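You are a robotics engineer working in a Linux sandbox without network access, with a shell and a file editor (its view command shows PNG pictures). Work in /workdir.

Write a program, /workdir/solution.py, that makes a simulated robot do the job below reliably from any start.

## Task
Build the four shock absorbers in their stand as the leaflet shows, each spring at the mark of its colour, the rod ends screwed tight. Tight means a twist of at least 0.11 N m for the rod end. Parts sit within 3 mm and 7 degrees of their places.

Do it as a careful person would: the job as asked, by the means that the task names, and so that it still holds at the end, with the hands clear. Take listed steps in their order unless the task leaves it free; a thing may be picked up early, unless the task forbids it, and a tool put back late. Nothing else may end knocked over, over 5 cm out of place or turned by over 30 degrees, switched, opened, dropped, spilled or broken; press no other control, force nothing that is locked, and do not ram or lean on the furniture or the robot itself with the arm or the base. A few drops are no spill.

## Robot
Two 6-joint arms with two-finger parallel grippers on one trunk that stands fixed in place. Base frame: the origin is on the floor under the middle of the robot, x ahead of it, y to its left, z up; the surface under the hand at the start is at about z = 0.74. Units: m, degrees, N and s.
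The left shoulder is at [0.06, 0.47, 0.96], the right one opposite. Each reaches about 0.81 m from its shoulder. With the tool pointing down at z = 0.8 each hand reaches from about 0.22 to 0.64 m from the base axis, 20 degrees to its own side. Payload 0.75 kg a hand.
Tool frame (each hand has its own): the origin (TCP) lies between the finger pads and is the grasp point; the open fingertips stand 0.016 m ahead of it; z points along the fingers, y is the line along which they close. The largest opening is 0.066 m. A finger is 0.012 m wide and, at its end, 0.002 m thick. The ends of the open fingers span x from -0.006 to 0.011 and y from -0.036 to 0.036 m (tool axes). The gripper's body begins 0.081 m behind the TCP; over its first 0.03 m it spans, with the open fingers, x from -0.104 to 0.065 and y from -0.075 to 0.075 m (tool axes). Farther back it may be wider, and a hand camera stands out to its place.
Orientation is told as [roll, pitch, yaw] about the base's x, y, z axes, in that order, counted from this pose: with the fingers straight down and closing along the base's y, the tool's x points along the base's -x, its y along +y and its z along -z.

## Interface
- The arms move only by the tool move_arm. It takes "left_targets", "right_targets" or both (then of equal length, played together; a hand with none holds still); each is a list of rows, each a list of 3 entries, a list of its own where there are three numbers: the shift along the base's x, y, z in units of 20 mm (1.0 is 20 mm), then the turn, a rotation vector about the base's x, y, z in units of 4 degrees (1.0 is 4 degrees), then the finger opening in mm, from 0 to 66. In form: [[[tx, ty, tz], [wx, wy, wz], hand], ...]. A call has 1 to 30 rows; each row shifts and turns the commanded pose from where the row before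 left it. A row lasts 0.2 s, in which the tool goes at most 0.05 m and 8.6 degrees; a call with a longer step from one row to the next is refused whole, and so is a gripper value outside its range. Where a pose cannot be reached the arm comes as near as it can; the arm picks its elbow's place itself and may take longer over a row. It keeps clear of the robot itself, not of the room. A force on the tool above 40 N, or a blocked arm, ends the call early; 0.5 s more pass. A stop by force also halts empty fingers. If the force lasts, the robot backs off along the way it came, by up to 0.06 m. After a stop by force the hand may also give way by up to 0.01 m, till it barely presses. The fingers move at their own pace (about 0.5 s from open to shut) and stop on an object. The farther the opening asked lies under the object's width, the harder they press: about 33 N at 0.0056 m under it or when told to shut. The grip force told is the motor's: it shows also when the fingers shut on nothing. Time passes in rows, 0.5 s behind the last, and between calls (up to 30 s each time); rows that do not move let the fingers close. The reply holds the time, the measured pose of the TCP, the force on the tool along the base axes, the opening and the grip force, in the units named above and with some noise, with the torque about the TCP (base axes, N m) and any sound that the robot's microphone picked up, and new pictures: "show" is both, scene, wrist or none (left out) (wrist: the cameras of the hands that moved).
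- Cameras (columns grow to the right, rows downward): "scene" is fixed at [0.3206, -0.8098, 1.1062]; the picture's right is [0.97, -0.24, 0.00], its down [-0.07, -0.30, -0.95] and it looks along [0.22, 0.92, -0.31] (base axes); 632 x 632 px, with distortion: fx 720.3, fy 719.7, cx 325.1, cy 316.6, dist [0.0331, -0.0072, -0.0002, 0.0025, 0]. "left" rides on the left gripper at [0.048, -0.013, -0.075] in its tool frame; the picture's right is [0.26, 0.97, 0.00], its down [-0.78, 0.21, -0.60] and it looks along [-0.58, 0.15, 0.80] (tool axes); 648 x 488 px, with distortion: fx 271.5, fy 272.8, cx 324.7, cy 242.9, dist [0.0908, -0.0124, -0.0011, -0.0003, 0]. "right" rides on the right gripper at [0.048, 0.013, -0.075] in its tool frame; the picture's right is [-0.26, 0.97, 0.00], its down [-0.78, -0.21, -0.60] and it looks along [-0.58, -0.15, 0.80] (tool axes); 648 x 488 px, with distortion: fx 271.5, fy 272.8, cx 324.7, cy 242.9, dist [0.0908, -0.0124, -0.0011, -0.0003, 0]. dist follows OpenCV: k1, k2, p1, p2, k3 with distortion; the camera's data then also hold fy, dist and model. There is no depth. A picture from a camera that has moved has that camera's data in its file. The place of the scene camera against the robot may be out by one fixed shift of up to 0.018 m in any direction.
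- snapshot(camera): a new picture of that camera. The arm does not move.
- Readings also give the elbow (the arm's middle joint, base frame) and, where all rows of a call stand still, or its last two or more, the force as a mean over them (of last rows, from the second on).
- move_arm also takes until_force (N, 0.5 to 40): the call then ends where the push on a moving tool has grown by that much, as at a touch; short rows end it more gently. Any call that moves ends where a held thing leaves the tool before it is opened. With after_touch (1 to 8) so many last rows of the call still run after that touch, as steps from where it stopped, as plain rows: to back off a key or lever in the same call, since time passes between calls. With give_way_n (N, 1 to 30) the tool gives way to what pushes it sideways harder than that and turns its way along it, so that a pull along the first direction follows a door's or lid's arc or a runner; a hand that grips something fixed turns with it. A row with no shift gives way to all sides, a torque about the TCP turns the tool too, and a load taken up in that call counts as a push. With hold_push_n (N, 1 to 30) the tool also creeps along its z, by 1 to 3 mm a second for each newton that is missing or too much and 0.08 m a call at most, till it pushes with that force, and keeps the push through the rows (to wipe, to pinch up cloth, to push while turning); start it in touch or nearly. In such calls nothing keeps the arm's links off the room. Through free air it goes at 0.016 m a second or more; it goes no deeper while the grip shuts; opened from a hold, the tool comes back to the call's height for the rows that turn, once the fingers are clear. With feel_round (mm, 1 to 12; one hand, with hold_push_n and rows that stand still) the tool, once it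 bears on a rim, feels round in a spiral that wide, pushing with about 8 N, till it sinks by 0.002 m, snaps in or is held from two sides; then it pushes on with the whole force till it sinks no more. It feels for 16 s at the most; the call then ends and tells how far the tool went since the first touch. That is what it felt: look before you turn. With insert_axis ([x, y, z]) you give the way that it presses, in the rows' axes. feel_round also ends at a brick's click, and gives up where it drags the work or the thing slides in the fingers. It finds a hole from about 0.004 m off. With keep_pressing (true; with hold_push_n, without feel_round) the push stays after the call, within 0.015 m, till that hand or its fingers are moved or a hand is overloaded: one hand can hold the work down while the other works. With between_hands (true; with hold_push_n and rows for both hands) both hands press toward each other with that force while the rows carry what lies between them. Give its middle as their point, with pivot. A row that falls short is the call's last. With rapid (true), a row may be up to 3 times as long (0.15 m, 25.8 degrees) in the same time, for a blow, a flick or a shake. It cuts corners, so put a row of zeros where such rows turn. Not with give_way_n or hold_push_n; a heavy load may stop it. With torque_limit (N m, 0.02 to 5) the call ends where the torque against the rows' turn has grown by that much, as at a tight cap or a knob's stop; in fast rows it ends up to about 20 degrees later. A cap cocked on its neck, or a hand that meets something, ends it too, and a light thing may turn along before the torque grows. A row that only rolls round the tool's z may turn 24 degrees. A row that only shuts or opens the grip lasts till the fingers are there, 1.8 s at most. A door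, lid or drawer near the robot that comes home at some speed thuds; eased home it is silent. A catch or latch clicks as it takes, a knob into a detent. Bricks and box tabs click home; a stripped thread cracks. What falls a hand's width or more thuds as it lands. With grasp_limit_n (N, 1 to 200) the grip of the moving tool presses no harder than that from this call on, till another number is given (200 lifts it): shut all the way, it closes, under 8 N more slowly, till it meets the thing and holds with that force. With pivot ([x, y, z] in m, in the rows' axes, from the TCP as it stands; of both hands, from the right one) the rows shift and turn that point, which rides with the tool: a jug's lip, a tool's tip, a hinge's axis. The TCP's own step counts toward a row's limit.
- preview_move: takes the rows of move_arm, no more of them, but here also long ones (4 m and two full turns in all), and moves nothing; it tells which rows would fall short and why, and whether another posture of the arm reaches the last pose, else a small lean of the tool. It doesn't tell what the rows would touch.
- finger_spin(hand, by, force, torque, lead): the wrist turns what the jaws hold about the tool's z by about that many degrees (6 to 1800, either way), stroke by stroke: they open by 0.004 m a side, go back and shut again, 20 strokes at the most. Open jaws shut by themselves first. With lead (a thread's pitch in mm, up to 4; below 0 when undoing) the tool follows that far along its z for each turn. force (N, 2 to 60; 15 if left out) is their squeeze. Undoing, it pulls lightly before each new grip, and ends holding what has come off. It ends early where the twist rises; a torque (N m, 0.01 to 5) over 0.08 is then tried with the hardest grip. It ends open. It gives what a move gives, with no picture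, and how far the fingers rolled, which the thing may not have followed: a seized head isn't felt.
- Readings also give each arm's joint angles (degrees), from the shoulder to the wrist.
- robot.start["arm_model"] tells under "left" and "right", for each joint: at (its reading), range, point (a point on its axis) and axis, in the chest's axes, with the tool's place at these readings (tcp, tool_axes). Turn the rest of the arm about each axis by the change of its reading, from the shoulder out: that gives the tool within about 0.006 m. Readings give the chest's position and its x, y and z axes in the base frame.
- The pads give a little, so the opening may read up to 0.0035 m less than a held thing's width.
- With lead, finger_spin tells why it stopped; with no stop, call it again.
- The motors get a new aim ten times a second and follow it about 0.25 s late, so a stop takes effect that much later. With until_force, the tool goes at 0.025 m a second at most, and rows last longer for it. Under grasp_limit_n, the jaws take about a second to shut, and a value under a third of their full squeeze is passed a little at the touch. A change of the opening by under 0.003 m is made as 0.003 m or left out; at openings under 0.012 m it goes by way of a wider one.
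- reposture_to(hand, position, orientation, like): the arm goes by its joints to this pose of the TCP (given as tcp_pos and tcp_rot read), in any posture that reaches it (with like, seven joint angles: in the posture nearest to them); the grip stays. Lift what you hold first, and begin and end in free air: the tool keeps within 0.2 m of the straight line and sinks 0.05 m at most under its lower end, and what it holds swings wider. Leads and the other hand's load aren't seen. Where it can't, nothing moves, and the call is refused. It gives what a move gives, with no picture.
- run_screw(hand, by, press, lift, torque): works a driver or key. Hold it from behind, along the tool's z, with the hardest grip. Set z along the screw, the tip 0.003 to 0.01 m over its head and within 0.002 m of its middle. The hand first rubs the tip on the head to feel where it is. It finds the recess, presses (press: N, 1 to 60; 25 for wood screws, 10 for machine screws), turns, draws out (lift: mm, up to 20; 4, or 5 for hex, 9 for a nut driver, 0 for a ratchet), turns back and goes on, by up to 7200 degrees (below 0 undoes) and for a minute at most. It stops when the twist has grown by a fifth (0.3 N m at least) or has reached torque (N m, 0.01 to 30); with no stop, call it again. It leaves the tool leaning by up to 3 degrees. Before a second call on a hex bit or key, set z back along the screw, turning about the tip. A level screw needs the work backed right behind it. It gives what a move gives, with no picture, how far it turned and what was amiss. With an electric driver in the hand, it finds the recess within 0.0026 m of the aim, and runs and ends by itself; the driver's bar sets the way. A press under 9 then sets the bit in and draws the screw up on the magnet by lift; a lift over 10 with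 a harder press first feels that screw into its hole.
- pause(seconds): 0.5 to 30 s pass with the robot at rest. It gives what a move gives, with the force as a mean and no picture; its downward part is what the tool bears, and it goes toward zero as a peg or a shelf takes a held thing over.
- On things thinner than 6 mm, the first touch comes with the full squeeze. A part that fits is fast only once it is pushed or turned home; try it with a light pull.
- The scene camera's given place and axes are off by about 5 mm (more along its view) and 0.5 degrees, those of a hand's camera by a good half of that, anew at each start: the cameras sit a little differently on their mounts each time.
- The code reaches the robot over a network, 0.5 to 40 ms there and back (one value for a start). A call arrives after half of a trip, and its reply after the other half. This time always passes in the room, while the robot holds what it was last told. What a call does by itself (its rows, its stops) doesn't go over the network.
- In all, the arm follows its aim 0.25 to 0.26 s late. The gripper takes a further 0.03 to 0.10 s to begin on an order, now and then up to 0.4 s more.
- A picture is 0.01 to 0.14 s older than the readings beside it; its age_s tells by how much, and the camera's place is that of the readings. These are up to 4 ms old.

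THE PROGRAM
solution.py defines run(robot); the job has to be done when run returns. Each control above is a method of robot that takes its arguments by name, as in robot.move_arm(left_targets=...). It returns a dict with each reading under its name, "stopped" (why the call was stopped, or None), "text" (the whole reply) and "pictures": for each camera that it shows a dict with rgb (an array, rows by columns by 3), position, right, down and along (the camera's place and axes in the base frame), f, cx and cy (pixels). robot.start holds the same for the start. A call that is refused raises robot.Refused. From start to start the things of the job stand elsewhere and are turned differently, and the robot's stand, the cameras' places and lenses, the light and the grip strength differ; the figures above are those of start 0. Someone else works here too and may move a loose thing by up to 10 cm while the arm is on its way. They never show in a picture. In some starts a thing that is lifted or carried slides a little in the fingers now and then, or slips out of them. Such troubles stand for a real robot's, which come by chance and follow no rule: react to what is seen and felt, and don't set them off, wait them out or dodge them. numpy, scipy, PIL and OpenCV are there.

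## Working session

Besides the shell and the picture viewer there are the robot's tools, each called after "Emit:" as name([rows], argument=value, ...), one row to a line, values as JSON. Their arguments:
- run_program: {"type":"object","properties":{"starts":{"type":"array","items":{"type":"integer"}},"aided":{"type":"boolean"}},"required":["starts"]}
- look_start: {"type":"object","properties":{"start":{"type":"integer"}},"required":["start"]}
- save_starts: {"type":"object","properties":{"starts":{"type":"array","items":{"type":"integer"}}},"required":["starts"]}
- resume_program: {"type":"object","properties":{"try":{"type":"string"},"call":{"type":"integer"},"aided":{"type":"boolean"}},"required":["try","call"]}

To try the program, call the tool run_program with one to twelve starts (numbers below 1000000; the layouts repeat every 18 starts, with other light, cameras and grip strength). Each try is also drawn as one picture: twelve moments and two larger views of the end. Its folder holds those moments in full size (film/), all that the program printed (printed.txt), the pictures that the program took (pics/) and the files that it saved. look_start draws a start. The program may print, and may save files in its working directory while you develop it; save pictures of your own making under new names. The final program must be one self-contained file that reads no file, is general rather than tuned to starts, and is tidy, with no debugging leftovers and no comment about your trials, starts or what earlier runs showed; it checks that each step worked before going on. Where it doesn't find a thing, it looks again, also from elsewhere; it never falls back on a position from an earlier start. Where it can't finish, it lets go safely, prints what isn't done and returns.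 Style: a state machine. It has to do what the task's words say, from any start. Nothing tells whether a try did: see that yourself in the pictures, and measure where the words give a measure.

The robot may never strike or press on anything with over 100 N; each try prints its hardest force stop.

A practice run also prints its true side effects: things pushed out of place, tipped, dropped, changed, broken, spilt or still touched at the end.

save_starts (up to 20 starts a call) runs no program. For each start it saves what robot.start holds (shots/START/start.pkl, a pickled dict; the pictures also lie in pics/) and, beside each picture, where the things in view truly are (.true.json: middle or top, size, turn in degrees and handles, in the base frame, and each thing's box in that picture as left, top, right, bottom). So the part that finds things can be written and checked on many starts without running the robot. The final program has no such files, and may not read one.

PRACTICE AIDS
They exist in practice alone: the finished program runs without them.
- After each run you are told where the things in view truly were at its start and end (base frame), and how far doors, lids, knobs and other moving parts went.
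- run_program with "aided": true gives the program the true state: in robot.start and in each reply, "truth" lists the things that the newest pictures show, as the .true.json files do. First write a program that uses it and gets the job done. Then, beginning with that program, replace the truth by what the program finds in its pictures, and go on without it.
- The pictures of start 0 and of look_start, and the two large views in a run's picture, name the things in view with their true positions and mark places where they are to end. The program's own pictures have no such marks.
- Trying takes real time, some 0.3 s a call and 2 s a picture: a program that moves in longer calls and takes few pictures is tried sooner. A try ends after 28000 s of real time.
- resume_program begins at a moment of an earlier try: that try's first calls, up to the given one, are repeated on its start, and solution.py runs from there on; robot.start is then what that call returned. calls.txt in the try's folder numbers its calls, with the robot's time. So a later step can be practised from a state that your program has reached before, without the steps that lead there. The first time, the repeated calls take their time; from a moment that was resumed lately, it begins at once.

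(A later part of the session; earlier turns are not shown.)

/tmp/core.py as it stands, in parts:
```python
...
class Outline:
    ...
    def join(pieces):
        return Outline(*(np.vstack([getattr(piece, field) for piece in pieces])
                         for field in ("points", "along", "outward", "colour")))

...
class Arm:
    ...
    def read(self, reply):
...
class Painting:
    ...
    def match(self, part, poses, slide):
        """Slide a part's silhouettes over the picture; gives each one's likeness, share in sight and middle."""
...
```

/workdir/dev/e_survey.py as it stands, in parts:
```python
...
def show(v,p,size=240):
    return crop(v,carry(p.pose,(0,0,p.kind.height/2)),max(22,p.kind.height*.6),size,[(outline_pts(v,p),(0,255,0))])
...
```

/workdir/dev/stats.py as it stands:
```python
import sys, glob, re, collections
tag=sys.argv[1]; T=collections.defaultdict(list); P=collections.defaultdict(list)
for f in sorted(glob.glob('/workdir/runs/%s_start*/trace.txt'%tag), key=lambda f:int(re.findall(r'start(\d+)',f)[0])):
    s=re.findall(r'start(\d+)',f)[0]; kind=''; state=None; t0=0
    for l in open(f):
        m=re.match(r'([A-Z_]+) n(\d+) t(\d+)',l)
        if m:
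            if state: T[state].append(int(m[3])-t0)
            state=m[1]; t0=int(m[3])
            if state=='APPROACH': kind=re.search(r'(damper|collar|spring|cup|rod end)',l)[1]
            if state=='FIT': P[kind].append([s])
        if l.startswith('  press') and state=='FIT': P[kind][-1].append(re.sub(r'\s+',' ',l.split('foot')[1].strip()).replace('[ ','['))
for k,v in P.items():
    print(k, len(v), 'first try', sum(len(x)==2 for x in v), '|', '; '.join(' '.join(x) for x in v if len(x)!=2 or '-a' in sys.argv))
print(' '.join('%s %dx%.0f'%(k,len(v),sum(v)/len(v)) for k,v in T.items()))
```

```bash
cd /workdir && for s in 0 1 3; do echo "=== $s"; grep -E "wrench|posture|STAND|SHOWN|pinch" runs/038_start$s/trace.txt | cut -c1-170; done
```

```text
=== 0
  posture right [ 44.  45.  53.  -2.  72. -90.] tilt 13 18
  wrench 2156 [-0.1  0.1 -0.4] w5.9: -1 -5 0 1 1 5 w5.9 f33 [ 0.2  0.2 -0. ] true [0.6 1.  1. ] t0 y-95.0 
  wrench 2246 [-0.2 -0.4  0.2] w10.9: 9 7 8 13 14 14 18 21 w10.9 f34 [-0.5  1.4 -0. ] true [0.6 1.  1. ] t1 y-97.0 
  wrench 2291 [ 0.1  0.2 -0.7] w6.2: 22 24 25 27 w6.1 f33 [-0.9  0.8 -0.7] true [-0.4  1.   1. ] t0 y-98.0 TIGHT
  posture right [ 47.  49.  49.  -2.  66. -90.] tilt 20 28
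  wrench 2152 [-0.1  0.1 -0. ] w10.9: -4 -4 -2 -1 -7 -1 w10.9 f32 [0.2 0.3 0.1] true [0.6 1.  1. ] t0 y-95.0 
  wrench 2242 [ 0.3  0.  -0.5] w5.9: 2 -0 2 1 2 5 8 9 w5.9 f33 [-0.8  0.9 -0.5] true [0.6 1.  1. ] t0 y-97.0 
  wrench 2332 [0.9 0.6 1.8] w11.1: 15 14 18 19 20 23 22 21 w11.4 f32 [-0.4  1.5  1.8] true [0.6 1.  1. ] t1 y-99.0 
  wrench 2366 [0.4 1.3 1.4] w7.0: 29 22 23 w7.8 f33 [-0.5  1.6  1.5] true [0.6 2.  1. ] t1 y-99.0 TIGHT
  posture left [46. 46. 52. -1. 67. 90.] tilt 15 21
  wrench 2161 [-0.8  1.3 -2. ] w5.9: -0 -4 -3 -4 -4 1 -6 w5.9 f33 [ 1.6  1.7 -1.8] true [1.6 0.  1. ] t0 y-95.0 
  wrench 2251 [-0.7  0.4 -0.7] w10.8: 4 8 4 -1 9 12 5 10 w10.8 f33 [ 1.6  1.8 -0.7] true [1.6 1.  1. ] t0 y-97.0 
  wrench 2330 [ 1.3 -0.8  0.6] w6.1: 19 15 14 21 26 24 28 w6.0 f33 [1.6 0.6 0.9] true [1.6 1.  1. ] t0 y-99.0 TIGHT
  STAND SLID [0.5 0.6] -0.6
  posture left [42. 43. 58. -1. 71. 90.] tilt 9 12
  wrench 2178 [ 0.8 -0.3 -0.3] w5.9: 6 2 4 1 7 6 6 8 w5.9 f33 [ 0.3 -0.2 -0. ] true [1.6 1.  1. ] t0 y-96.0 
  wrench 2268 [ 1.6 -0.8  3.3] w10.9: 10 9 12 16 15 18 25 30 w10.9 f33 [ 0.5 -2.   3.3] true [1.6 0.  1. ] t0 y-98.0 
  wrench 2280 [ 0.8 -0.9 -0.8] w6.1: 25 w6.1 f33 [ 0.8 -0.2 -0.6] true [2.6 1.  1. ] t0 y-99.0 TIGHT
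=== 1
  posture right [ 44.  44.  55.  -1.  69. -90.] tilt 11 15
  wrench 2169 [-0.7  0.1 -0.6] w10.8: -2 -2 -1 0 0 3 9 w10.8 f33 [-0.8  1.3  1.2] true [0.6 1.  2. ] t1 y-96.0 
  wrench 2259 [-0.2 -0.5  0.1] w5.9: 5 6 8 12 10 20 19 23 w5.9 f33 [-0.8  1.6 -0.1] true [0.6 1.  1. ] t1 y-98.0 
  wrench 2304 [-0.  -0.7  1.4] w11.0: 20 21 29 27 w11.4 f33 [-1.2  1.5  1.5] true [0.6 1.  1. ] t1 y-98.0 TIGHT
  STAND SLID [-0.4  0.7] -0.6
  posture right [ 47.  47.  51.  -1.  63. -90.] tilt 18 25
  wrench 2142 [ 0.7 -1.2  0.2] w10.8: -3 1 -1 -3 -2 w10.8 f33 [-0.1  0.1  0.3] true [0.6 1.  1. ] t0 y-95.0 
  wrench 2232 [0.4 0.4 0.5] w5.8: -5 -1 2 0 6 7 4 4 w5.8 f33 [0.4 0.  0.6] true [-0.4  1.   1. ] t0 y-97.0 
  wrench 2322 [0.7 0.7 3.9] w11.0: 10 10 10 14 18 22 25 29 w11.1 f34 [1.5 0.6 3.9] true [0.6 1.  1. ] t0 y-99.0 TIGHT
  posture left [47. 46. 52. -3. 68. 90.] tilt 15 21
  wrench 2177 [-0.2  0.1  0.3] w5.9: -1 -4 -8 -5 1 -5 4 10 w5.8 f34 [1.6 0.3 0.6] true [1.6 0.  1. ] t0 y-96.0 
  wrench 2267 [ 0.1 -0.1  0.5] w10.9: 5 0 4 10 8 12 13 17 w10.9 f33 [1.9 0.9 0.8] true [1.6 1.  1. ] t0 y-98.0 
  wrench 2346 [ 0.3  1.1 -0.5] w6.2: 17 21 22 25 23 24 29 w6.3 f34 [ 2.5  1.5 -0.5] true [2.6 2.  1. ] t0 y-103.0 TIGHT
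  STAND SLID [0.3 1. ] -3.8
  posture left [43. 43. 57. -3. 70. 89.] tilt 10 13
  wrench 2152 [-0.2 -0.4 -0.7] w5.9: -3 -2 -4 -1 -2 5 w5.8 f33 [ 0.6  0.6 -0.4] true [6.6 1.  1. ] t0 y-99.0 
  wrench 2242 [-0.7 -0.  -0.9] w10.8: 0 3 2 6 9 9 6 13 w10.8 f33 [ 1.2  1.6 -0.8] true [6.6 1.  1. ] t0 y-101.0 
  wrench 2321 [-0.2  0.4  0. ] w6.0: 14 15 24 21 26 25 27 w6.0 f33 [ 1.6  1.  -0.1] true [6.6 1.  1. ] t0 y-102.0 TIGHT
=== 3
  posture right [ 51.  45.  54.  -1.  70. -90.] tilt 13 18
  wrench 2176 [ 0.5 -0.4  0. ] w10.8: 2 -1 1 2 7 9 5 8 w10.8 f33 [0.3 0.2 0.2] true [0.6 0.  1. ] t0 y-95.0 
  wrench 2266 [ 1.  -0.5 -0.7] w5.9: 9 16 11 12 17 22 28 26 w5.9 f33 [-1.1  0.9 -0.7] true [0.6 1.  1. ] t1 y-98.0 TIGHT
  posture left [49. 43. 57.  0. 73. 90.] tilt 8 11
  wrench 2187 [-0.5  0.5  0. ] w5.9: -1 0 4 4 -4 0 7 8 6 w5.7 f33 [0.7 0.1 0.9] true [0.6 0.  1. ] t0 y-96.0 
  wrench 2277 [-0.2  1.   1.5] w11.0: 6 9 14 11 15 11 14 23 w11.0 f33 [ 1.2 -0.5  1.4] true [0.6 0.  1. ] t1 y-98.0 
  wrench 2311 [ 1.8 -1.1  1.9] w6.2: 25 23 28 w6.2 f33 [1.2 0.1 2.2] true [0.6 0.  1. ] t0 y-98.0 TIGHT
  posture left [45. 40. 63.  0. 76. 90.] tilt 2 2
  wrench 2167 [-1.5  0.8 -0. ] w5.7: 1 -2 7 3 2 1 8 w5.7 f33 [0.6 1.1 0.7] true [0.6 0.  1. ] t1 y-95.0 
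  wrench 2257 [-0.5  0.3  1.5] w11.0: 11 16 9 11 11 13 19 16 w11.0 f32 [0.7 0.7 1.3] true [0.6 0.  1. ] t0 y-98.0 
  wrench 2313 [-0.9  0.7  0.3] w6.2: 26 21 24 28 31 w6.2 f33 [0.4 1.6 0.8] true [1.6 1.  1. ] t0 y-101.0 TIGHT
  STAND SLID [0.3 0.6] -2.3
  posture left [41. 34. 72.  1. 74. 90.] tilt 0 0
  wrench 2184 [-0.2  0.2  0.2] w5.9: -3 6 5 5 6 4 11 11 11 w5.7 f33 [-0.3  0.3  0.2] true [3.6 1.  1. ] t0 y-97.0 
  wrench 2274 [-0.6 -0.4 -0.3] w11.0: 6 7 19 15 20 24 22 21 w11.0 f33 [ 0.8  0.1 -0.3] true [3.6 0.  1. ] t0 y-99.0 
  wrench 2296 [-0.   0.  -0.4] w6.2: 29 29 w6.2 f33 [ 0.4  0.3 -0.6] true [3.6 1.  1. ] t0 y-100.0 TIGHT
```

```bash
cd /workdir && cat > dev/show.py <<'E'
import sys, re
# show.py run start pattern : prints the APPROACH blocks that match a pattern
text=open('/workdir/runs/%s_start%s/trace.txt'%(sys.argv[1],sys.argv[2])).read()
w=int(sys.argv[4]) if len(sys.argv)>4 else 140
for b in text.split('\n\n'):
    if re.search(sys.argv[3],b,re.S): print('\n'.join(re.sub(r'(?<=\S) +',' ',l)[:w] for l in b.split('\n'))+'\n')
E
python dev/show.py 038 4 "SETBACK"
```

```text
APPROACH n277 t578 right spring slot -72 cost 0.7 at [ 28. -287. 29.] t0 pick 47a put 47a
  track [ 0.1 -1.3 0.3] a1 rest0 true [ 1.2 0.4 -0.3] t0 y-149.0
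PICK n279 t589
  descend 25.3/24.0 [-2.4 -0.9 -1.6]
  held w22.1 share 0.74/74 d[-1.9 0.4 1.5] pitch 2.8 tilt 2.3 true [ 2. 0.6 -4.3] t2 y-150.0
CARRY n287 t603
  sight [-0.2 -0. -0.2]
  held w22.1 share 0.72/83 d[-0.1 0.2 0.5] pitch 1.9 tilt 0.8 true [ 0.7 0.6 -6.5] t1 y-152.0
FIT n288 t607
  land 6 [ 0. 0.3 -0.5] trim [0.1 0. 0.1 0.2 0.1 0.2]
  press 5.3 4.1 5.4 4.9 4.5 2.1' 0.2' 0.2' foot [ 1.6 0.9 47.1]
  sight [0. 0.1 0.1]
  held w22.1 share 0.71/89 d[-2.4 0.4 1.4] pitch 0.8 tilt 0.7 true [ 1.1 0.2 -4.2] t1 y-151.0
  land 6 [0.1 0.2 0.4] trim [0.1 0.1 0.2 0.2 0.1 0.1]
  press 6.0 4.7 4.4 5.6 4.8 2.8' 1.1' 0.1' 0.3' foot [ 1.9 1.9 44.9]
  sight [ 0.1 -0. 0.1]
  held w22.3 share 0.67/97 d[-1.9 0.3 0.3] pitch -0.5 tilt 0.5 true [ 0.4 0.6 -5. ] t2 y-151.0
  press 4.6 5.5 5.2 4.9 5.3 2.5' 0.7' 0.3' 0.1' foot [ 0.9 -0.9 45.8]
  sight [-0. 0. 0.]
  held w22.1 share 0.70/100 d[-1.8 0.3 -0.1] pitch -1.5 tilt 0.3 true [ 1.3 0.6 -5.1] t1 y-151.0
  press 5.2 5.5 4.4 5.8 4.9 2.1' 0.3' 0.1' foot [-0.4 1.3 46.4]
  sight [0. 0. 0.1]
  held w22.1 share 0.68/98 d[-1.2 0.1 -0.7] pitch -1.6 tilt 0.5 true [ 1.2 -0. -6.2] t0 y-152.0
  land 8 [-0.8 0.2 -0.6] trim [0.1 0.1 0.3 0.3 0.2 0.4]
  press 4.7 6.2 4.3 5.0 5.4 0.5' 0.2' 0.1' foot [ 2.8 0.3 47.2]
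  sight [-0.1 0. -0. ]
  held w22.1 share 0.75/103 d[-1.3 0.1 -1.2] pitch -2.6 tilt 0.5 true [ 0.6 0.2 -6.5] t1 y-151.0
  land 6 [0.1 0.1 1.4] trim [0. 0.2 0.3 0.3 0.2 0.2]
  press 7.0 4.4 4.9 4.6 4.6 2.0' 0.9' 0.1' foot [-0.6 0.1 47.3]
  sight [ 0. -0. 0.]
  held w22.1 share 0.68/97 d[-1.3 0.1 -1.1] pitch -2.2 tilt 1.0 true [ 1.4 0.3 -6.8] t1 y-151.0
  press 5.3 5.0 4.9 5.7 4.9 1.1' 0.1' -0.0' foot [ 3. 1.6 47.4]
  sight [-0.1 0. -0. ]
  held w22.1 share 0.67/107 d[ 1.6 -0.2 -2.9] pitch -2.2 tilt 0.9 true [-0.5 -0.9 -9.6] t2 y-151.0
  land 8 [-0.8 0.4 -2. ] trim [0.1 0.2 0.2 0.4 0.2 0.4]
  press 5.2 4.7 4.8 5.8 0.9' 0.3' 0.2' foot [ 3.2 1.1 50.4]
  sight [-0. 0. 0.]
  held w22.1 share 0.70/127 d[ 1. -0. -3.7] pitch -4.5 tilt 2.1 SLID true [ 0.3 0.7 -9.4] t3 y-151.0
  land 8 [-0.2 0.1 0.2] trim [0.1 0.2 0.3 0.3 0.1 0.4]
  press 5.7 5.1 3.9 4.3 4.8 0.3' 0.3' foot [ 3.8 3. 50. ]
  sight [ 0.1 -0.1 0.1]
  held w22.1 share 0.74/120 d[-2.3 0.2 1. ] pitch -2.0 tilt 1.6 true [ 0.8 0.3 -6.2] t3 y-151.0
  press 4.5 6.8 3.7 3.5 6.6 0.8' 0.1' 0.1' foot [ 0.3 2.4 47.7]
  sight [0. 0. 0.1]
  held w22.1 share 0.74/133 d[-1.6 0.2 0.6] pitch -2.0 tilt 1.3 true [ 1.4 -0. -7.5] t1 y-152.0
  press 4.2 4.9 4.1 6.2 4.5 0.9' 0.2' foot [-3.1 0.6 48.4]
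  sight [ 0. -0. 0.1]
  held w22.1 share 0.71/117 d[-1.5 0.2 0.8] pitch 0.3 tilt 2.3 true [ 1.8 0.7 -7.5] t1 y-151.0
  press 4.7 5.0 4.2 5.2 4.2 2.1' 0.5' 0.2' foot [-1.1 -0.5 48. ]
  sight [-0. 0. 0.]
  held w22.1 share 0.79/113 d[-2. 0.3 1.1] pitch 0.7 tilt 0.7 true [ 0.9 0.5 -6.3] t0 y-151.0
  land 8 [-1.6 -0.2 -2.1] trim [0.1 0.2 0.1 0. 0.1 0.1]
  press 4.0 4.8 3.7 3.5' 4.6 1.6' 2.0' 0.3' foot [ 1.2 -1.1 47.4]
  sight [-0. -0. 0.]
  held w22.1 share 0.79/128 d[-1.4 0.1 0.2] pitch -1.0 tilt 1.4 true [ 1.2 0.2 -7.2] t2 y-151.0
  SETBACK the spring would not go on
RECOVER n482 t890
CARRY n486 t900
  sight [-0. 0.1 0.1]
  held w22.1 share 0.69/129 d[-0.2 0.1 -0.7] pitch -0.2 tilt 1.1 true [ 1.8 0.8 -11.6] t1 y-152.0
FIT n487 t906
  press 4.9 5.4 4.9 4.5 1.5 0.2' foot [ 1.1 1.3 52.2]
  sight [ 0.1 -0.1 0. ]
  held w22.1 share 0.66/127 d[-1.2 0.1 -0.1] pitch -0.6 tilt 0.1 true [ 1.6 0.6 -10.4] t1 y-151.0
  press 4.4 5.0 6.0 4.1 3.3 -0.0' foot [ 1.2 2.3 51.4]
  sight [-0. 0. 0.]
  held w22.1 share 0.67/133 d[-0.4 0.2 -0.8] pitch -0.9 tilt 0.9 true [ 0.7 -0.3 -11.1] t2 y-151.0
  land 7 [-0.3 -0.1 -1.9] trim [0.1 0.1 0.2 0.4 0.1 0.4]
  press 4.3 3.6 2.4' 5.3 4.1 0.4' foot [ 0.1 -0.8 52.1]
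  sight [ 0. -0. 0.]
  held w22.1 share 0.68/136 d[-1.1 0.1 -0.4] pitch -1.3 tilt 0.4 true [ 0.6 0.9 -10.8] t2 y-152.0
  land 7 [ 0.6 -0.2 1.3] trim [0.1 0.1 0.2 0.1 0.1 0.3]
  press 5.0 5.2 5.2 5.0 3.5 0.1' 0.1' foot [ 0.2 1.8 51.3]
  sight [-0. 0. 0.]
  held w22.1 share 0.66/134 d[-1.2 0.1 -0.3] pitch -1.4 tilt 0.7 true [ 1.4 -0. -9.8] t1 y-152.0
  land 6 [-0.6 0. -0.7] trim [0.1 0.2 0.4 0.6 0.1 0.5]
  press 5.6 5.5 4.1 5.2 1.6' 0.1' 0.3' foot [ 2.8 0.5 51.1]
  sight [ 0. -0. 0.]
  held w22.1 share 0.66/134 d[-0.6 -0. -0.7] pitch -2.3 tilt 0.2 true [ 0.8 0.3 -10.6] t2 y-152.0
  press 5.5 4.8 4.1 4.6 2.9 0.1' foot [-0.3 0.1 51.6]
  sight [0. 0. 0.]
  held w22.1 share 0.65/135 d[-1.2 0.1 -0.5] pitch -2.1 tilt 1.1 true [ 1.3 0.6 -10. ] t1 y-151.0
  land 6 [-0.4 -0.4 -1.6] trim [0. 0.2 0.1 0.3 0.1 0.4]
  press 4.7 5.1 4.0 4.9 2.4 0.4' foot [ 2.9 2.1 51.1]
  sight [ 0. -0. 0.]
  held w22.1 share 0.66/132 d[-0.8 0.1 -1.2] pitch -3.0 tilt 0.5 true [ 0.6 -0.1 -10.8] t4 y-152.0
  SETBACK the hand does not get to its place
RECOVER n586 t1052
CARRY n590 t1061
  sight [ 0.2 -0.7 -0.6]
  held w22.1 share 0.77/141 d[-1.1 0.2 -1.1] pitch -2.8 tilt 0.3 true [ 1.1 0.2 -9.9] t2 y-145.0
SET_DOWN n592 t1069
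  land 6 [0.5 0.1 1.6] trim [0.3 0.4 0.3 0.3 0.3 0.1]
  press 0.0' 0.2' foot [-98. 2.9 9.5]
CHOOSE n604 t1086

APPROACH n781 t1422 left cup slot 24 cost 3.4 at [91. 91. 7.] t0 pick 40a put 40a
  track [ 1.2 -0.1 0.2] a1 rest0 true [-0.1 0. -0.2] t0 y-54.0
PICK n783 t1434
  land 8 [0.3 0.3 1.4] trim [0. 0.3 0.6 0.3 0.4 0.1]
  descend 15.3/14.0 [-1.1 0.8 -1.4]
  held w23.0 share 0.92/61 d[-0.4 -0.1 1.3] pitch 0.3 tilt 1.2 true [-0.5 0.6 1.3] t1 y-50.0
CARRY n796 t1454
  sight [0. 0. 0.]
  held w23.0 share 0.85/61 d[-0.4 -0.1 1. ] pitch -0.4 tilt 0.5 true [-0.3 0.3 -0. ] t0 y47.0
FIT n798 t1464
  press 4.7 5.4 5.6 2.4' 3.7' 1.0' 1.9' 1.2' 0.0' foot [ 0.8 -0.3 93. ]
  released true [0.6 0. 0. ] t0 y55.0
CHOOSE n814 t1484
  SETBACK the cup could not be reached
SURVEY n814 t1484
  found in 4 views: cu[ -49 -295]0.98 ro[-115 -254]0.97 ro[ -89 -362]0.93
CHOOSE n819 t1514
```

```bash
cd /workdir && cat src/50_parts.py
```

```text
# ---------------------------------------------------------------- the bench

BOARD_X, BOARD_Y = (-186.0, 140.0), (-300.0, 300.0)
TABLE_X, TABLE_Y, TABLE_TOP = (-230.0, 230.0), (-600.0, 600.0), -9.0
PEGS = [(65.6, -135.0 - 48 * i) for i in range(4)]
PINS = [(-94.4, -135.0 - 48 * i) for i in range(4)]
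RACK_X, RACK_Y, RACK_HEIGHT = (-21.0, 7.5), [135.0 + 48 * i for i in range(4)], 17.0
RACK = box((RACK_X[0] - 3, RACK_X[1] + 3), (RACK_Y[0] - 17, RACK_Y[-1] + 17), (0, 10))
LEAFLET = Solid([(x, y, z) for x, z in ((186, TABLE_TOP), (400, TABLE_TOP), (290, 280)) for y in (-225, 225)])
TOY = box((160, 400), (255, 480), (TABLE_TOP, 120))


def ground_at(points, margin=0.0):
    """Height of the board or the table under the points."""
    x, y = points[..., 0], points[..., 1]
    on_board = (x > BOARD_X[0] - margin) & (x < BOARD_X[1] + margin) & (abs(y) < BOARD_Y[1] + margin)
    return np.where(on_board, 0.0, TABLE_TOP)


def ball_chain(start, end, radius):
    """A rod as a row of balls (x, y, z, radius), which is how obstacles are kept."""
    count = int(length(np.subtract(end, start)) / max(radius, 4)) + 2
    return np.c_[np.linspace(start, end, count), np.full(count, radius)]


def upright_chain(low, high, radius):
    return ball_chain((0, 0, low), (0, 0, high), radius)


def balls_at(pose, balls):
    return np.c_[carry(pose, balls[:, :3]), balls[:, 3]]


FIXED_BALLS = np.vstack(
    [ball_chain((x, -90, 12), (x, 90, 12), 9.5) for x in (-9, 9)]
    + [ball_chain((x, -98, 1), (x, 98, 1), 7.5) for x in (-35, 35)]
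    + [[(x, y, 5.5, 9)] for x, y in PEGS] + [[(x, y, 3, 2)] for x, y in PINS]
    + [ball_chain((x, RACK_Y[0] - 13, 3), (x, RACK_Y[-1] + 13, 3), 5) for x in RACK_X]
    + [[(x, y + side, 12, 2.5)] for x in RACK_X for y in RACK_Y for side in (-11, 11)])


# ---------------------------------------------------------------- kinds of parts

PAD = np.array([(-0.7, 0, FINGER_TIP), (9.5, 0, FINGER_TIP), (15.4, 0, -15), (-11.8, 0, -15)])
TIP_ROOM = 1.0
LEANS = np.array([-54, -47, -40, -33, -26, -18, -10, 0, 10, 18, 26, 33, 40, 47, 54])


def pads_around(tilt, camera_above, dip):
    """Pose of a tilted tool whose pads are centred on the origin and reach that far below it."""
    turned = hanging(0, tilt, 180 * camera_above)
    corners = carry(turned, PAD)
    sides = np.roll(corners, 1, 0) - corners
    level = corners[:, 2].min() + dip
    share = (level - corners[:, 2]) / (sides[:, 2] + 1e-9)
    crossings = (corners[:, 0] + share * sides[:, 0])[(share >= 0) & (share <= 1)]
    return shift(-crossings.mean(), 0, -level) @ turned


class Rest:
    """A way in which a part lies on a flat top; the headings are those that look different.

    The part is taken at the contact height of its axis, which is lift above the top, with pads that
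    reach dip below that and may be banked about the axis. A part that looks alike from all sides may be
    taken from any of them.
    """

    def __init__(self, tilt, lift, contact, dip, headings=(0,), roll=0, banks=(0,)):
        self.lift, self.contact, self.dip, self.headings = lift, contact, dip, headings
        self.standing, self.round = tilt % 180 == 0, len(headings) == 1
        self.pose = shift(0, 0, lift) @ ry(tilt) @ rz(roll) @ shift(0, 0, -contact)
        leans = LEANS[LEANS >= 0] if self.round else LEANS
        self.pads = np.array([rx(bank) @ pads_around(lean, above, dip)
                              for bank in banks for lean in leans for above in (0, 1)])
        self.holds = inverse(self.pose) @ raised(self.pads, lift)


class Kind:
    """A kind of part. Its frame has the origin under its foot and z up, as it stands in the finished job.

    Heights in the stand: seat is where the foot ends, entry where it first meets something narrow.
    """

    def __init__(self, name, paints, shape, height, width, seat, entry, squeeze, balls, rests, reversible=False):
        self.name, self.paints, self.shape, self.height, self.width = name, paints, shape, height, width
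        self.seat, self.entry, self.squeeze = seat, entry, squeeze
        self.balls, self.rests, self.reversible = balls, rests, reversible


def eye_at(height):
    return Round(6, -3.5, 3.5, shift(0, 0, height) @ ry(90), ring=3.5)


DAMPER = Kind(
    "damper", ("blue",),
    Body(eye_at(6), Round(4.5, 9, 12.5), Round(12, 12.5, 22.5), Round(8.65, 22.5, 58, painted=False),
         Round(6.2, 58, 62, painted=False), Round(1.8, 62, 105, painted=False)),
    height=105, width=17.3, seat=9.5, entry=21.0, squeeze=25,
    balls=np.vstack([[(0, 0, 6, 6)], np.c_[ring_points(7, 17.5, 8), np.full(8, 5.6)],
                     upright_chain(27, 54, 9), upright_chain(63, 103, 2)]),
    rests=[Rest(94.8, 10.3, 43, 6, range(0, 360, 15), banks=(0, 8, -8, 16, -16))])
COLLAR = Kind(
    "collar", ("dark",), Body(Round(12, 0, 9, bore=9.5)),
    height=9, width=24.0, seat=32.0, entry=70.0, squeeze=14, balls=np.c_[ring_points(8, 4.5, 8), np.full(8, 5.0)],
    rests=[Rest(0, 5, 5, 4.0), Rest(90, 12, 4.5, 4, range(0, 180, 15))], reversible=True)
SPRING = Kind(
    "spring", ("red", "yellow"), Coil(10.35, 58, 1.3, 10, 0.93),
    height=58, width=23.0, seat=41.0, entry=70.0, squeeze=12, balls=upright_chain(9, 49, 12.5),
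    rests=[Rest(0, 47, 47, 7), Rest(90, 11.5, 42, 6, range(0, 180, 12))], reversible=True)
CUP = Kind(
    "cup", ("blue",), Body(Round(9, 0, 7, bore=2.25, open_face=0), Round(12, 7, 14, bore=2.25, open_face=1)),
    height=14, width=24.0, seat=93.0, entry=115.0, squeeze=16, balls=np.c_[ring_points(6, 8, 8), np.full(8, 6.6)],
    rests=[Rest(0, 10.5, 10.5, 5.5), Rest(62, 12.2, 10.5, 4.5, range(0, 360, 20)), Rest(180, 4.5, 9.5, 3.6)])
ROD_END = Kind(
    "rod end", ("dark",), Body(Round(5, 0, 12.5), eye_at(18)),
    height=24, width=12.0, seat=111.5, entry=115.0, squeeze=20, balls=upright_chain(4, 18, 6),
    rests=[Rest(0, 18, 18, 8, range(0, 180, 30)), Rest(97, 5.5, 7.5, 4.4, range(0, 360, 15)),
           Rest(86.8, 5.4, 7.5, 4.4, range(0, 360, 15), roll=90)])
KINDS = (DAMPER, COLLAR, SPRING, CUP, ROD_END)
SHOCK_TOP = DAMPER.seat + DAMPER.height


def paint_for(kind, slot):
    return kind.paints[0 if slot > 0 else -1]


class Part:
    """A part and its pose; rest tells how it lies on the bench, and is None in the hand or the stand."""

    def __init__(self, kind, paint, pose, rest=None):
        self.kind, self.paint, self.pose, self.rest = kind, paint, pose, rest
        self.sureness = 1.0

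    def at(self, pose):
        return Part(self.kind, self.paint, pose, self.rest)

    @property
    def middle(self):
        return carry(self.pose, self.kind.shape.middle)

    @property
    def tilt(self):
        return angle_between(self.pose[:3, 2], UP)

    @property
    def racked(self):
        """Whether this is a damper in the rack, which holds it level and square with its eye flat."""
        body = carry(self.pose, 45 * UP) * [1, 1, 0]
        return self.kind is DAMPER and RACK.distance(body) < 1 and self.pose[0, 2] > 0.98

    @property
    def balls(self):
        return balls_at(self.pose, self.kind.balls)

    @property
    def solid(self):
        return drum(self.kind.width / 2, 0, self.kind.height, 8).at(self.pose)

    @property
    def sides(self):
        """The part, and the same part seen end for end where either end may become its foot."""
        either = self.kind.reversible and not self.rest.standing
        return [self] + [self.at(self.pose @ shift(0, 0, self.kind.height) @ rx(180))] * either

    def grasps(self, turns):
        """Tool poses, by turn and lean, that take the resting part with the pads upright and off the ground."""
        rest = self.rest
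        contact = carry(self.pose, UP * rest.contact)
        ground = ground_at(contact + ring_points(self.kind.width / 2, 0, 8)).max()
        contact[2] = max(contact[2], ground + rest.dip + TIP_ROOM)
        along = (self.pose @ inverse(rest.pose))[:2, 0] if rest.standing else self.pose[:2, 2]
        return (shift(*contact) @ rz(yaw_of(along) + (turns if rest.round else turns[:1])))[:, None] @ rest.pads
```

```bash
cd /workdir && cat > dev/heldstats.py <<'E'
import sys, glob, re, collections, numpy as np
tag=sys.argv[1]; E=collections.defaultdict(list)
for f in sorted(glob.glob('/workdir/runs/%s_start*/trace.txt'%tag), key=lambda f:int(re.findall(r'start(\d+)',f)[0])):
    s=re.findall(r'start(\d+)',f)[0]
    for b in open(f).read().split('\n\n')[1:]:
        kind=re.search(r'(damper|collar|spring|cup|rod end)',b)[1]; n=re.match(r'APPROACH n(\d+)',b)[1]
        m=re.search(r'(  held[^\n]*true[^\n]*)\nFIT',b)
        if not m: continue
        l=m[1]; e=np.array(re.search(r'true \[(.*?)\]',l)[1].split(),float); t=float(re.search(r' t(\d+) y',l)[1]); y=float(re.search(r' y(-?[\d.]+)',l)[1])
        E[kind].append((s,n,e,t,y,'SLID' in b[:m.end()], float(re.search(r'share ([\d.]+)',l)[1])))
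for k,v in E.items():
    e=np.array([x[2] for x in v])+[-0.6,0,0]; print(k,len(v),'med',np.median(e,0).round(1),'sd',e.std(0).round(1),'tilt max',max(x[3] for x in v),'share',np.percentile([x[6] for x in v],[0,10,50]).round(2))
    print('   ','; '.join('%s/n%s %s t%.0f%s%s'%(x[0],x[1],x[2],x[3],' y%.0f'%x[4] if k=='damper' else '',' SLID'*x[5]) for x in v if abs(x[2][:2]).max()>2.6 or abs(x[2][2])>2.8 or x[3]>2 or x[5] or (k=='damper' and abs((x[4])%180-90)>4)))
E
python dev/heldstats.py 038; python dev/stats.py 038 | head -1 | tr ';' '\n' | cut -c1-260
```

```text
damper 46 med [-1.6  0.   1. ] sd [1.6 0.4 0.4] tilt max 8.0 share [0.64 0.66 0.72]
    2/n278 [-1.6  0.1  1.1] t2 y-75; 4/n69 [0.8 0.5 1.4] t3 y-89; 5/n82 [-0.1  0.3  1.2] t0 y-96; 5/n447 [ 1.2 -0.2  1.4] t2 y-85; 7/n101 [-0.3  0.2  1.2] t4 y-91; 11/n151 [0.1 0.2 0.6] t2 y-155; 14/n54 [-1.6 -0.1  1.4] t1 y-104 SLID; 16/n108 [8.3 1.3 0.6] t8 y-89 SLID
collar 42 med [ 0.  -0.1 -1. ] sd [0.4 0.5 0.4] tilt max 2.0 share [0.94 0.96 0.99]
    
spring 44 med [ 0.4  0.2 -0.2] sd [0.6 0.5 1.6] tilt max 179.0 share [0.72 0.9  0.98]
    4/n277 [ 0.7  0.6 -6.5] t1; 5/n696 [ 1.2 -1.  -7.3] t1; 13/n351 [ 1.2 -0.1  1.2] t179; 16/n309 [ 2.  -0.1 -1. ] t1 SLID
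cup 42 med [0.2 0.1 0.8] sd [0.5 0.4 0.5] tilt max 3.0 share [0.7  0.86 0.97]
    4/n819 [0.5 0.2 0.8] t2 SLID; 13/n565 [0.8 0.2 0.5] t3; 16/n553 [ 0.9 -0.1 -0. ] t3
damper 48 first try 35 | 2 [0.7 -1.1 20.2] [1. 0.4 9.1]
 2 [1.8 -1.1 18.6] [2.4 0.6 18.1] [2.9 -1.3 18.2] [1. -0.7 20.5] [2.9 -1. 18.3] [1.2 -2.3 20.3] [3. -0. 18.1] [4. -0.9 17.9] [3.2 0.7 17.9] [1.1 0.8 20.3] [0.3 -1.2 20.1] [1.3 -4.4 20.3] [4.2 -1.9 18. ]
 3 [1.6 -0.8 17.8] [0.2 0.5 9.2]
 5 [1.8 -0.6 17.8] [1. 0.5 17.6] [1.6 -1.3 18.7] [-0.2 -0.9 21. ] [2.1 -1.2 18.1] [-0.7 -2.1 21. ] [1. -0.2 17.7] [2.1 -1.2 17.9] [1.7 0.1 17.9] [-0.4 0. 21. ] [-1.1 -1.6 21.1] [-0.2 -3.3 21. ] [2.1 -2.6 19.8]
 5 [1. -0.2 18.5] [-0.7 -1.4 18.5] [0.8 -2.4 18.9] [0.9 -0. 18.6] [1.1 -2. 18.7] [-0.7 -3.1 21.1] [0.8 -0.6 18.6] [3.3 -1.6 21. ] [1.2 0.4 18.5] [-0.4 -0.4 21.3] [-0.8 -0.9 21.5] [1.2 -1.9 19. ] [2.6 -2.6 18.9]
 5 [0.8 -2.3 20.2] [-0.7 -0.4 8.9]
 5 [1.2 -0.9 17.7] [1. -0. 9.]
 7 [2. -0.7 17.1] [0.6 0.4 9.5]
 7 [2. -1.1 20.4] [1.5 0.4 9.2]
 11 [0.7 -2.5 20.6] [0.3 -1.7 20.7] [0.9 -3.4 20.4] [0.9 -1.5 20.2] [1.4 -3.5 20.3] [0.9 -2.5 20.4] [4. -1.2 21.2] [4.7 -2.7 21.1] [1.5 -1.1 20.2] [1.4 0.8 20.4] [0.7 -2.6 20.9] [1. -3.1 20.3] [3.7 -3.9 21. ]
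 11 [0.4 -1.8 20.2] [0.7 -1.8 20. ] [0.9 -3. 20.3] [1.2 -0.5 20.2] [2. -5. 20.1] [0.9 -2.8 20.7] [1.7 -1.4 20. ] [6.4 -1.1 20.9] [2.1 -0.3 20.2] [1.4 -0. 20.5] [-0.1 -1.8 20.7] [1.2 -3.7 19.8] [2.3 -4.9 19.7]
 13 [0.7 -1.1 17.8] [-0.1 0.3 9.3]
 14 [1.6 -1.6 20.9] [1.1 0. 20.8] [1.6 -3.7 20.5] [0.1 -1.9 20.3] [2.4 -3.2 22.4] [-0.4 -2.9 20.2] [2.6 -0.9 20.5] [3.3 -2. 20.2] [2.1 0.1 20.1] [-0. -1. 20.3] [-1.4 -1.7 20.3] [-0.1 -3.5 20.2] [2.1 -3.3 20.3]
```

```bash
cd /workdir && python dev/show.py 038 5 "would not go" 120 | grep -v sight | head -120
```

```text
APPROACH n82 t258 left damper slot -72 cost 4.5 at [-39. 278. 17.] t90 pick 27a put 64u
  track [ 0.8 -0.1 -2.3] a0 rest0 true [-0.5 0.8 2. ] t90 y-90.0
PICK n83 t264
  descend 22.3/22.0 [-0.7 -0. 0.1]
  held w16.5 share 0.73/212 d[0.1 0.2 0.4] pitch -0.1 tilt 90.0 true [-0.3 0.9 1.8] t90 y-90.0
CARRY n91 t276
  held w16.5 share 0.75/208 d[ 0.5 0.1 -0.2] pitch -0.8 tilt 0.6 true [-0.1 0.3 1.2] t0 y-96.0
FIT n92 t282
  press 5.3 1.2' 1.5' 0.5' 0.0' foot [ 1.8 -0.6 17.8]
  held w16.5 share 0.70/210 d[0.6 0.2 0.5] pitch 0.5 tilt 1.0 true [-0.9 -0.1 1.7] t1 y-97.0
  press 2.5 2.8' 1.0' 0.8' foot [ 1. 0.5 17.6]
  held w16.5 share 0.79/211 d[ 0.5 0.1 -0. ] pitch -0.5 tilt 1.5 true [-0.2 0.4 1.2] t1 y-96.0
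  press 4.0 1.3' 0.7' 0.3' foot [ 1.6 -1.3 18.7]
  held w16.5 share 0.76/207 d[ 0.6 0.1 -0.1] pitch -0.9 tilt 0.7 true [-0. 0.2 0.8] t0 y-97.0
  press 3.6 0.4' 0.1' foot [-0.2 -0.9 21. ]
  held w16.5 share 0.76/207 d[ 1. -0.1 -1.1] pitch -2.2 tilt 1.8 true [ 1.3 -0.3 1.3] t0 y-96.0
  land 8 [-0.1 -0.5 -0.1] trim [0. 0.3 0.3 0.3 0.3 0.1]
  press 4.1 1.2' 1.4' 0.1' foot [ 2.1 -1.2 18.1]
  held w16.5 share 0.76/204 d[ 0.9 -0.1 -0.8] pitch -1.3 tilt 1.6 true [0.8 0.4 0.3] t3 y-97.0
  land 6 [-0.3 -0.2 1. ] trim [0.1 0.1 0.2 0.3 0.2 0.3]
  press 4.7 0.2' 0.1' foot [-0.7 -2.1 21. ]
  held w16.5 share 0.73/210 d[ 0.8 -0. -0.6] pitch -0.8 tilt 0.3 true [ 0.2 -0.4 1.3] t1 y-97.0
  press 3.9 2.2' 0.8' 0.6' foot [ 1. -0.2 17.7]
  held w16.5 share 0.75/203 d[ 1. -0.1 -1.1] pitch -1.9 tilt 1.4 true [ 1.1 -0. 0.6] t1 y-97.0
  press 5.3 1.9' 0.1' -0.1' foot [ 2.1 -1.2 17.9]
  held w16.5 share 0.76/207 d[ 1. -0.1 -1. ] pitch -1.2 tilt 0.3 true [ 0.5 -0.9 0.5] t3 y-97.0
  press 4.1 1.9' 0.5' 0.6' foot [ 1.7 0.1 17.9]
  held w16.5 share 0.74/210 d[ 0.6 0. -0.3] pitch 0.2 tilt 1.4 true [-0.4 -0.5 0.8] t2 y-97.0
  press 4.1 0.0' 0.1' foot [-0.4 0. 21. ]
  held w16.5 share 0.79/207 d[ 0.9 -0.1 -0.8] pitch -0.9 tilt 1.5 true [ 0.8 -0.1 1.4] t0 y-97.0
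  press 3.5 0.1' -0.2' foot [-1.1 -1.6 21.1]
  held w16.5 share 0.71/205 d[ 1. -0.1 -1.1] pitch -1.4 tilt 0.7 true [ 0.9 -0.1 0.5] t2 y-97.0
  land 6 [-0.4 0.2 0.2] trim [0.1 0.3 0.4 0.1 0.2 0.1]
  press 4.3 0.1' -0.1' foot [-0.2 -3.3 21. ]
  held w16.5 share 0.75/203 d[ 1. -0.1 -1.2] pitch -1.3 tilt 0.7 true [ 1.2 -0.2 0.3] t2 y-97.0
  press 4.8 0.8' 0.0' foot [ 2.1 -2.6 19.8]
  held w16.5 share 0.72/206 d[ 0.9 -0.1 -0.9] pitch -1.1 tilt 0.4 true [ 0.5 -0.3 0.5] t2 y-97.0
  SETBACK the damper would not go on
RECOVER n219 t456
CARRY n223 t464
  held w16.5 share 0.72/205 d[0.6 0.2 1.6] pitch -1.3 tilt 0.5 true [-0.8 0.4 0.7] t2 y-98.0
FIT n224 t469
  press 3.4 1.5' 1.2' 0.1' foot [ 1. -0.2 18.5]
  held w16.5 share 0.71/206 d[1.4 0. 0.5] pitch -0.1 tilt 1.4 true [-0. -0.5 0.5] t1 y-98.0
  land 8 [-0.9 -0.7 -0.3] trim [0. 0.1 0.1 0.1 0.1 0.1]
  press 4.4 2.0' -0.1' 0.0' foot [-0.7 -1.4 18.5]
  held w16.5 share 0.71/205 d[1.1 0.1 1. ] pitch -0.3 tilt 1.1 true [-0.4 -0.8 0.7] t3 y-99.0
  press 5.2 1.2' 0.1' 0.0' foot [ 0.8 -2.4 18.9]
  held w16.7 share 0.72/209 d[0.6 0.1 1.6] pitch 0.4 tilt 1.1 true [-0.4 -0. 0.6] t1 y-99.0
  land 6 [ 0.1 -0.1 -0.4] trim [0. 0.3 0.2 0. 0.2 0.1]
  press 3.2 0.6' 2.0' 0.2' foot [ 0.9 -0. 18.6]
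  held w16.5 share 0.77/209 d[0.7 0.1 1.5] pitch 0.3 tilt 0.5 true [-1.3 -0.1 1. ] t2 y-99.0
  land 7 [-0.3 0. -1. ] trim [0. 0.3 0. 0.2 0.2 0.4]
  press 4.4 0.6' 0.3' foot [ 1.1 -2. 18.7]
  held w16.5 share 0.78/209 d[0.6 0.1 1.7] pitch 0.6 tilt 0.8 true [-1.1 -0.4 0.2] t2 y-99.0
  land 8 [-0.5 0.4 -0.1] trim [0.1 0.4 0.3 0.1 0.5 0.2]
  press 3.6 0.1' 0.2' foot [-0.7 -3.1 21.1]
  held w16.5 share 0.77/210 d[0.6 0.2 1.6] pitch 0.6 tilt 0.7 true [-1.5 -0.2 1. ] t2 y-99.0
  land 8 [-0.3 0.5 0.1] trim [0.1 0.3 0.2 0.1 0.1 0.3]
  press 4.3 2.1' 0.1' 0.1' foot [ 0.8 -0.6 18.6]
  held w16.5 share 0.77/209 d[0.8 0.1 1.4] pitch 0.5 tilt 0.6 true [-0.7 0.2 0.9] t2 y-99.0
  press 4.7 0.0' 0.3' foot [ 3.3 -1.6 21. ]
  held w16.5 share 0.78/205 d[0.8 0.1 1.1] pitch -0.2 tilt 1.1 true [-0.6 0.3 0.4] t1 y-99.0
  land 7 [-0.1 0.8 0.7] trim [0.1 0.3 0.2 0.2 0.1 0.2]
  press 4.9 1.1' 0.9' 0.3' foot [ 1.2 0.4 18.5]
  held w16.5 share 0.74/209 d[0.8 0.2 1.8] pitch 0.1 tilt 0.3 true [-0.7 -0.6 1.4] t1 y-99.0
  press 3.4 0.1' -0.2' foot [-0.4 -0.4 21.3]
  held w16.5 share 0.74/209 d[0.6 0.2 1.7] pitch 0.7 tilt 0.4 true [-1.3 -0.5 1.1] t1 y-99.0
  land 8 [0.8 0.4 0.4] trim [0.1 0.3 0.2 0.2 0.2 0. ]
  press 4.0 0.0' 0.0' foot [-0.8 -0.9 21.5]
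  held w16.5 share 0.76/209 d[0.8 0.1 1.5] pitch 0.6 tilt 0.2 true [-1.2 -0.4 0.9] t1 y-99.0
  press 4.8 0.9' 0.8' 0.1' foot [ 1.2 -1.9 19. ]
  held w16.5 share 0.76/206 d[0.8 0.2 1.6] pitch 0.1 tilt 1.2 true [-0.9 -0.1 0.9] t2 y-99.0
  press 4.7 1.5' 0.1' 0.2' foot [ 2.6 -2.6 18.9]
  held w16.5 share 0.76/204 d[ 1.5 -0.1 0.2] pitch -1.3 tilt 2.2 true [ 1.5 -0.9 0.6] t1 y-99.0
  SETBACK the damper would not go on
RECOVER n367 t666
CARRY n371 t674
  held w16.5 share 0.71/203 d[0.6 0.2 2. ] pitch -2.9 tilt 93.2 true [ 0.6 -0.8 1.5] t93 y92.0
SET_DOWN n373 t681
  press 2.5' 1.6' 1.1' 0.1' foot [-45.6 -1.9 16.9]
CHOOSE n385 t698
```

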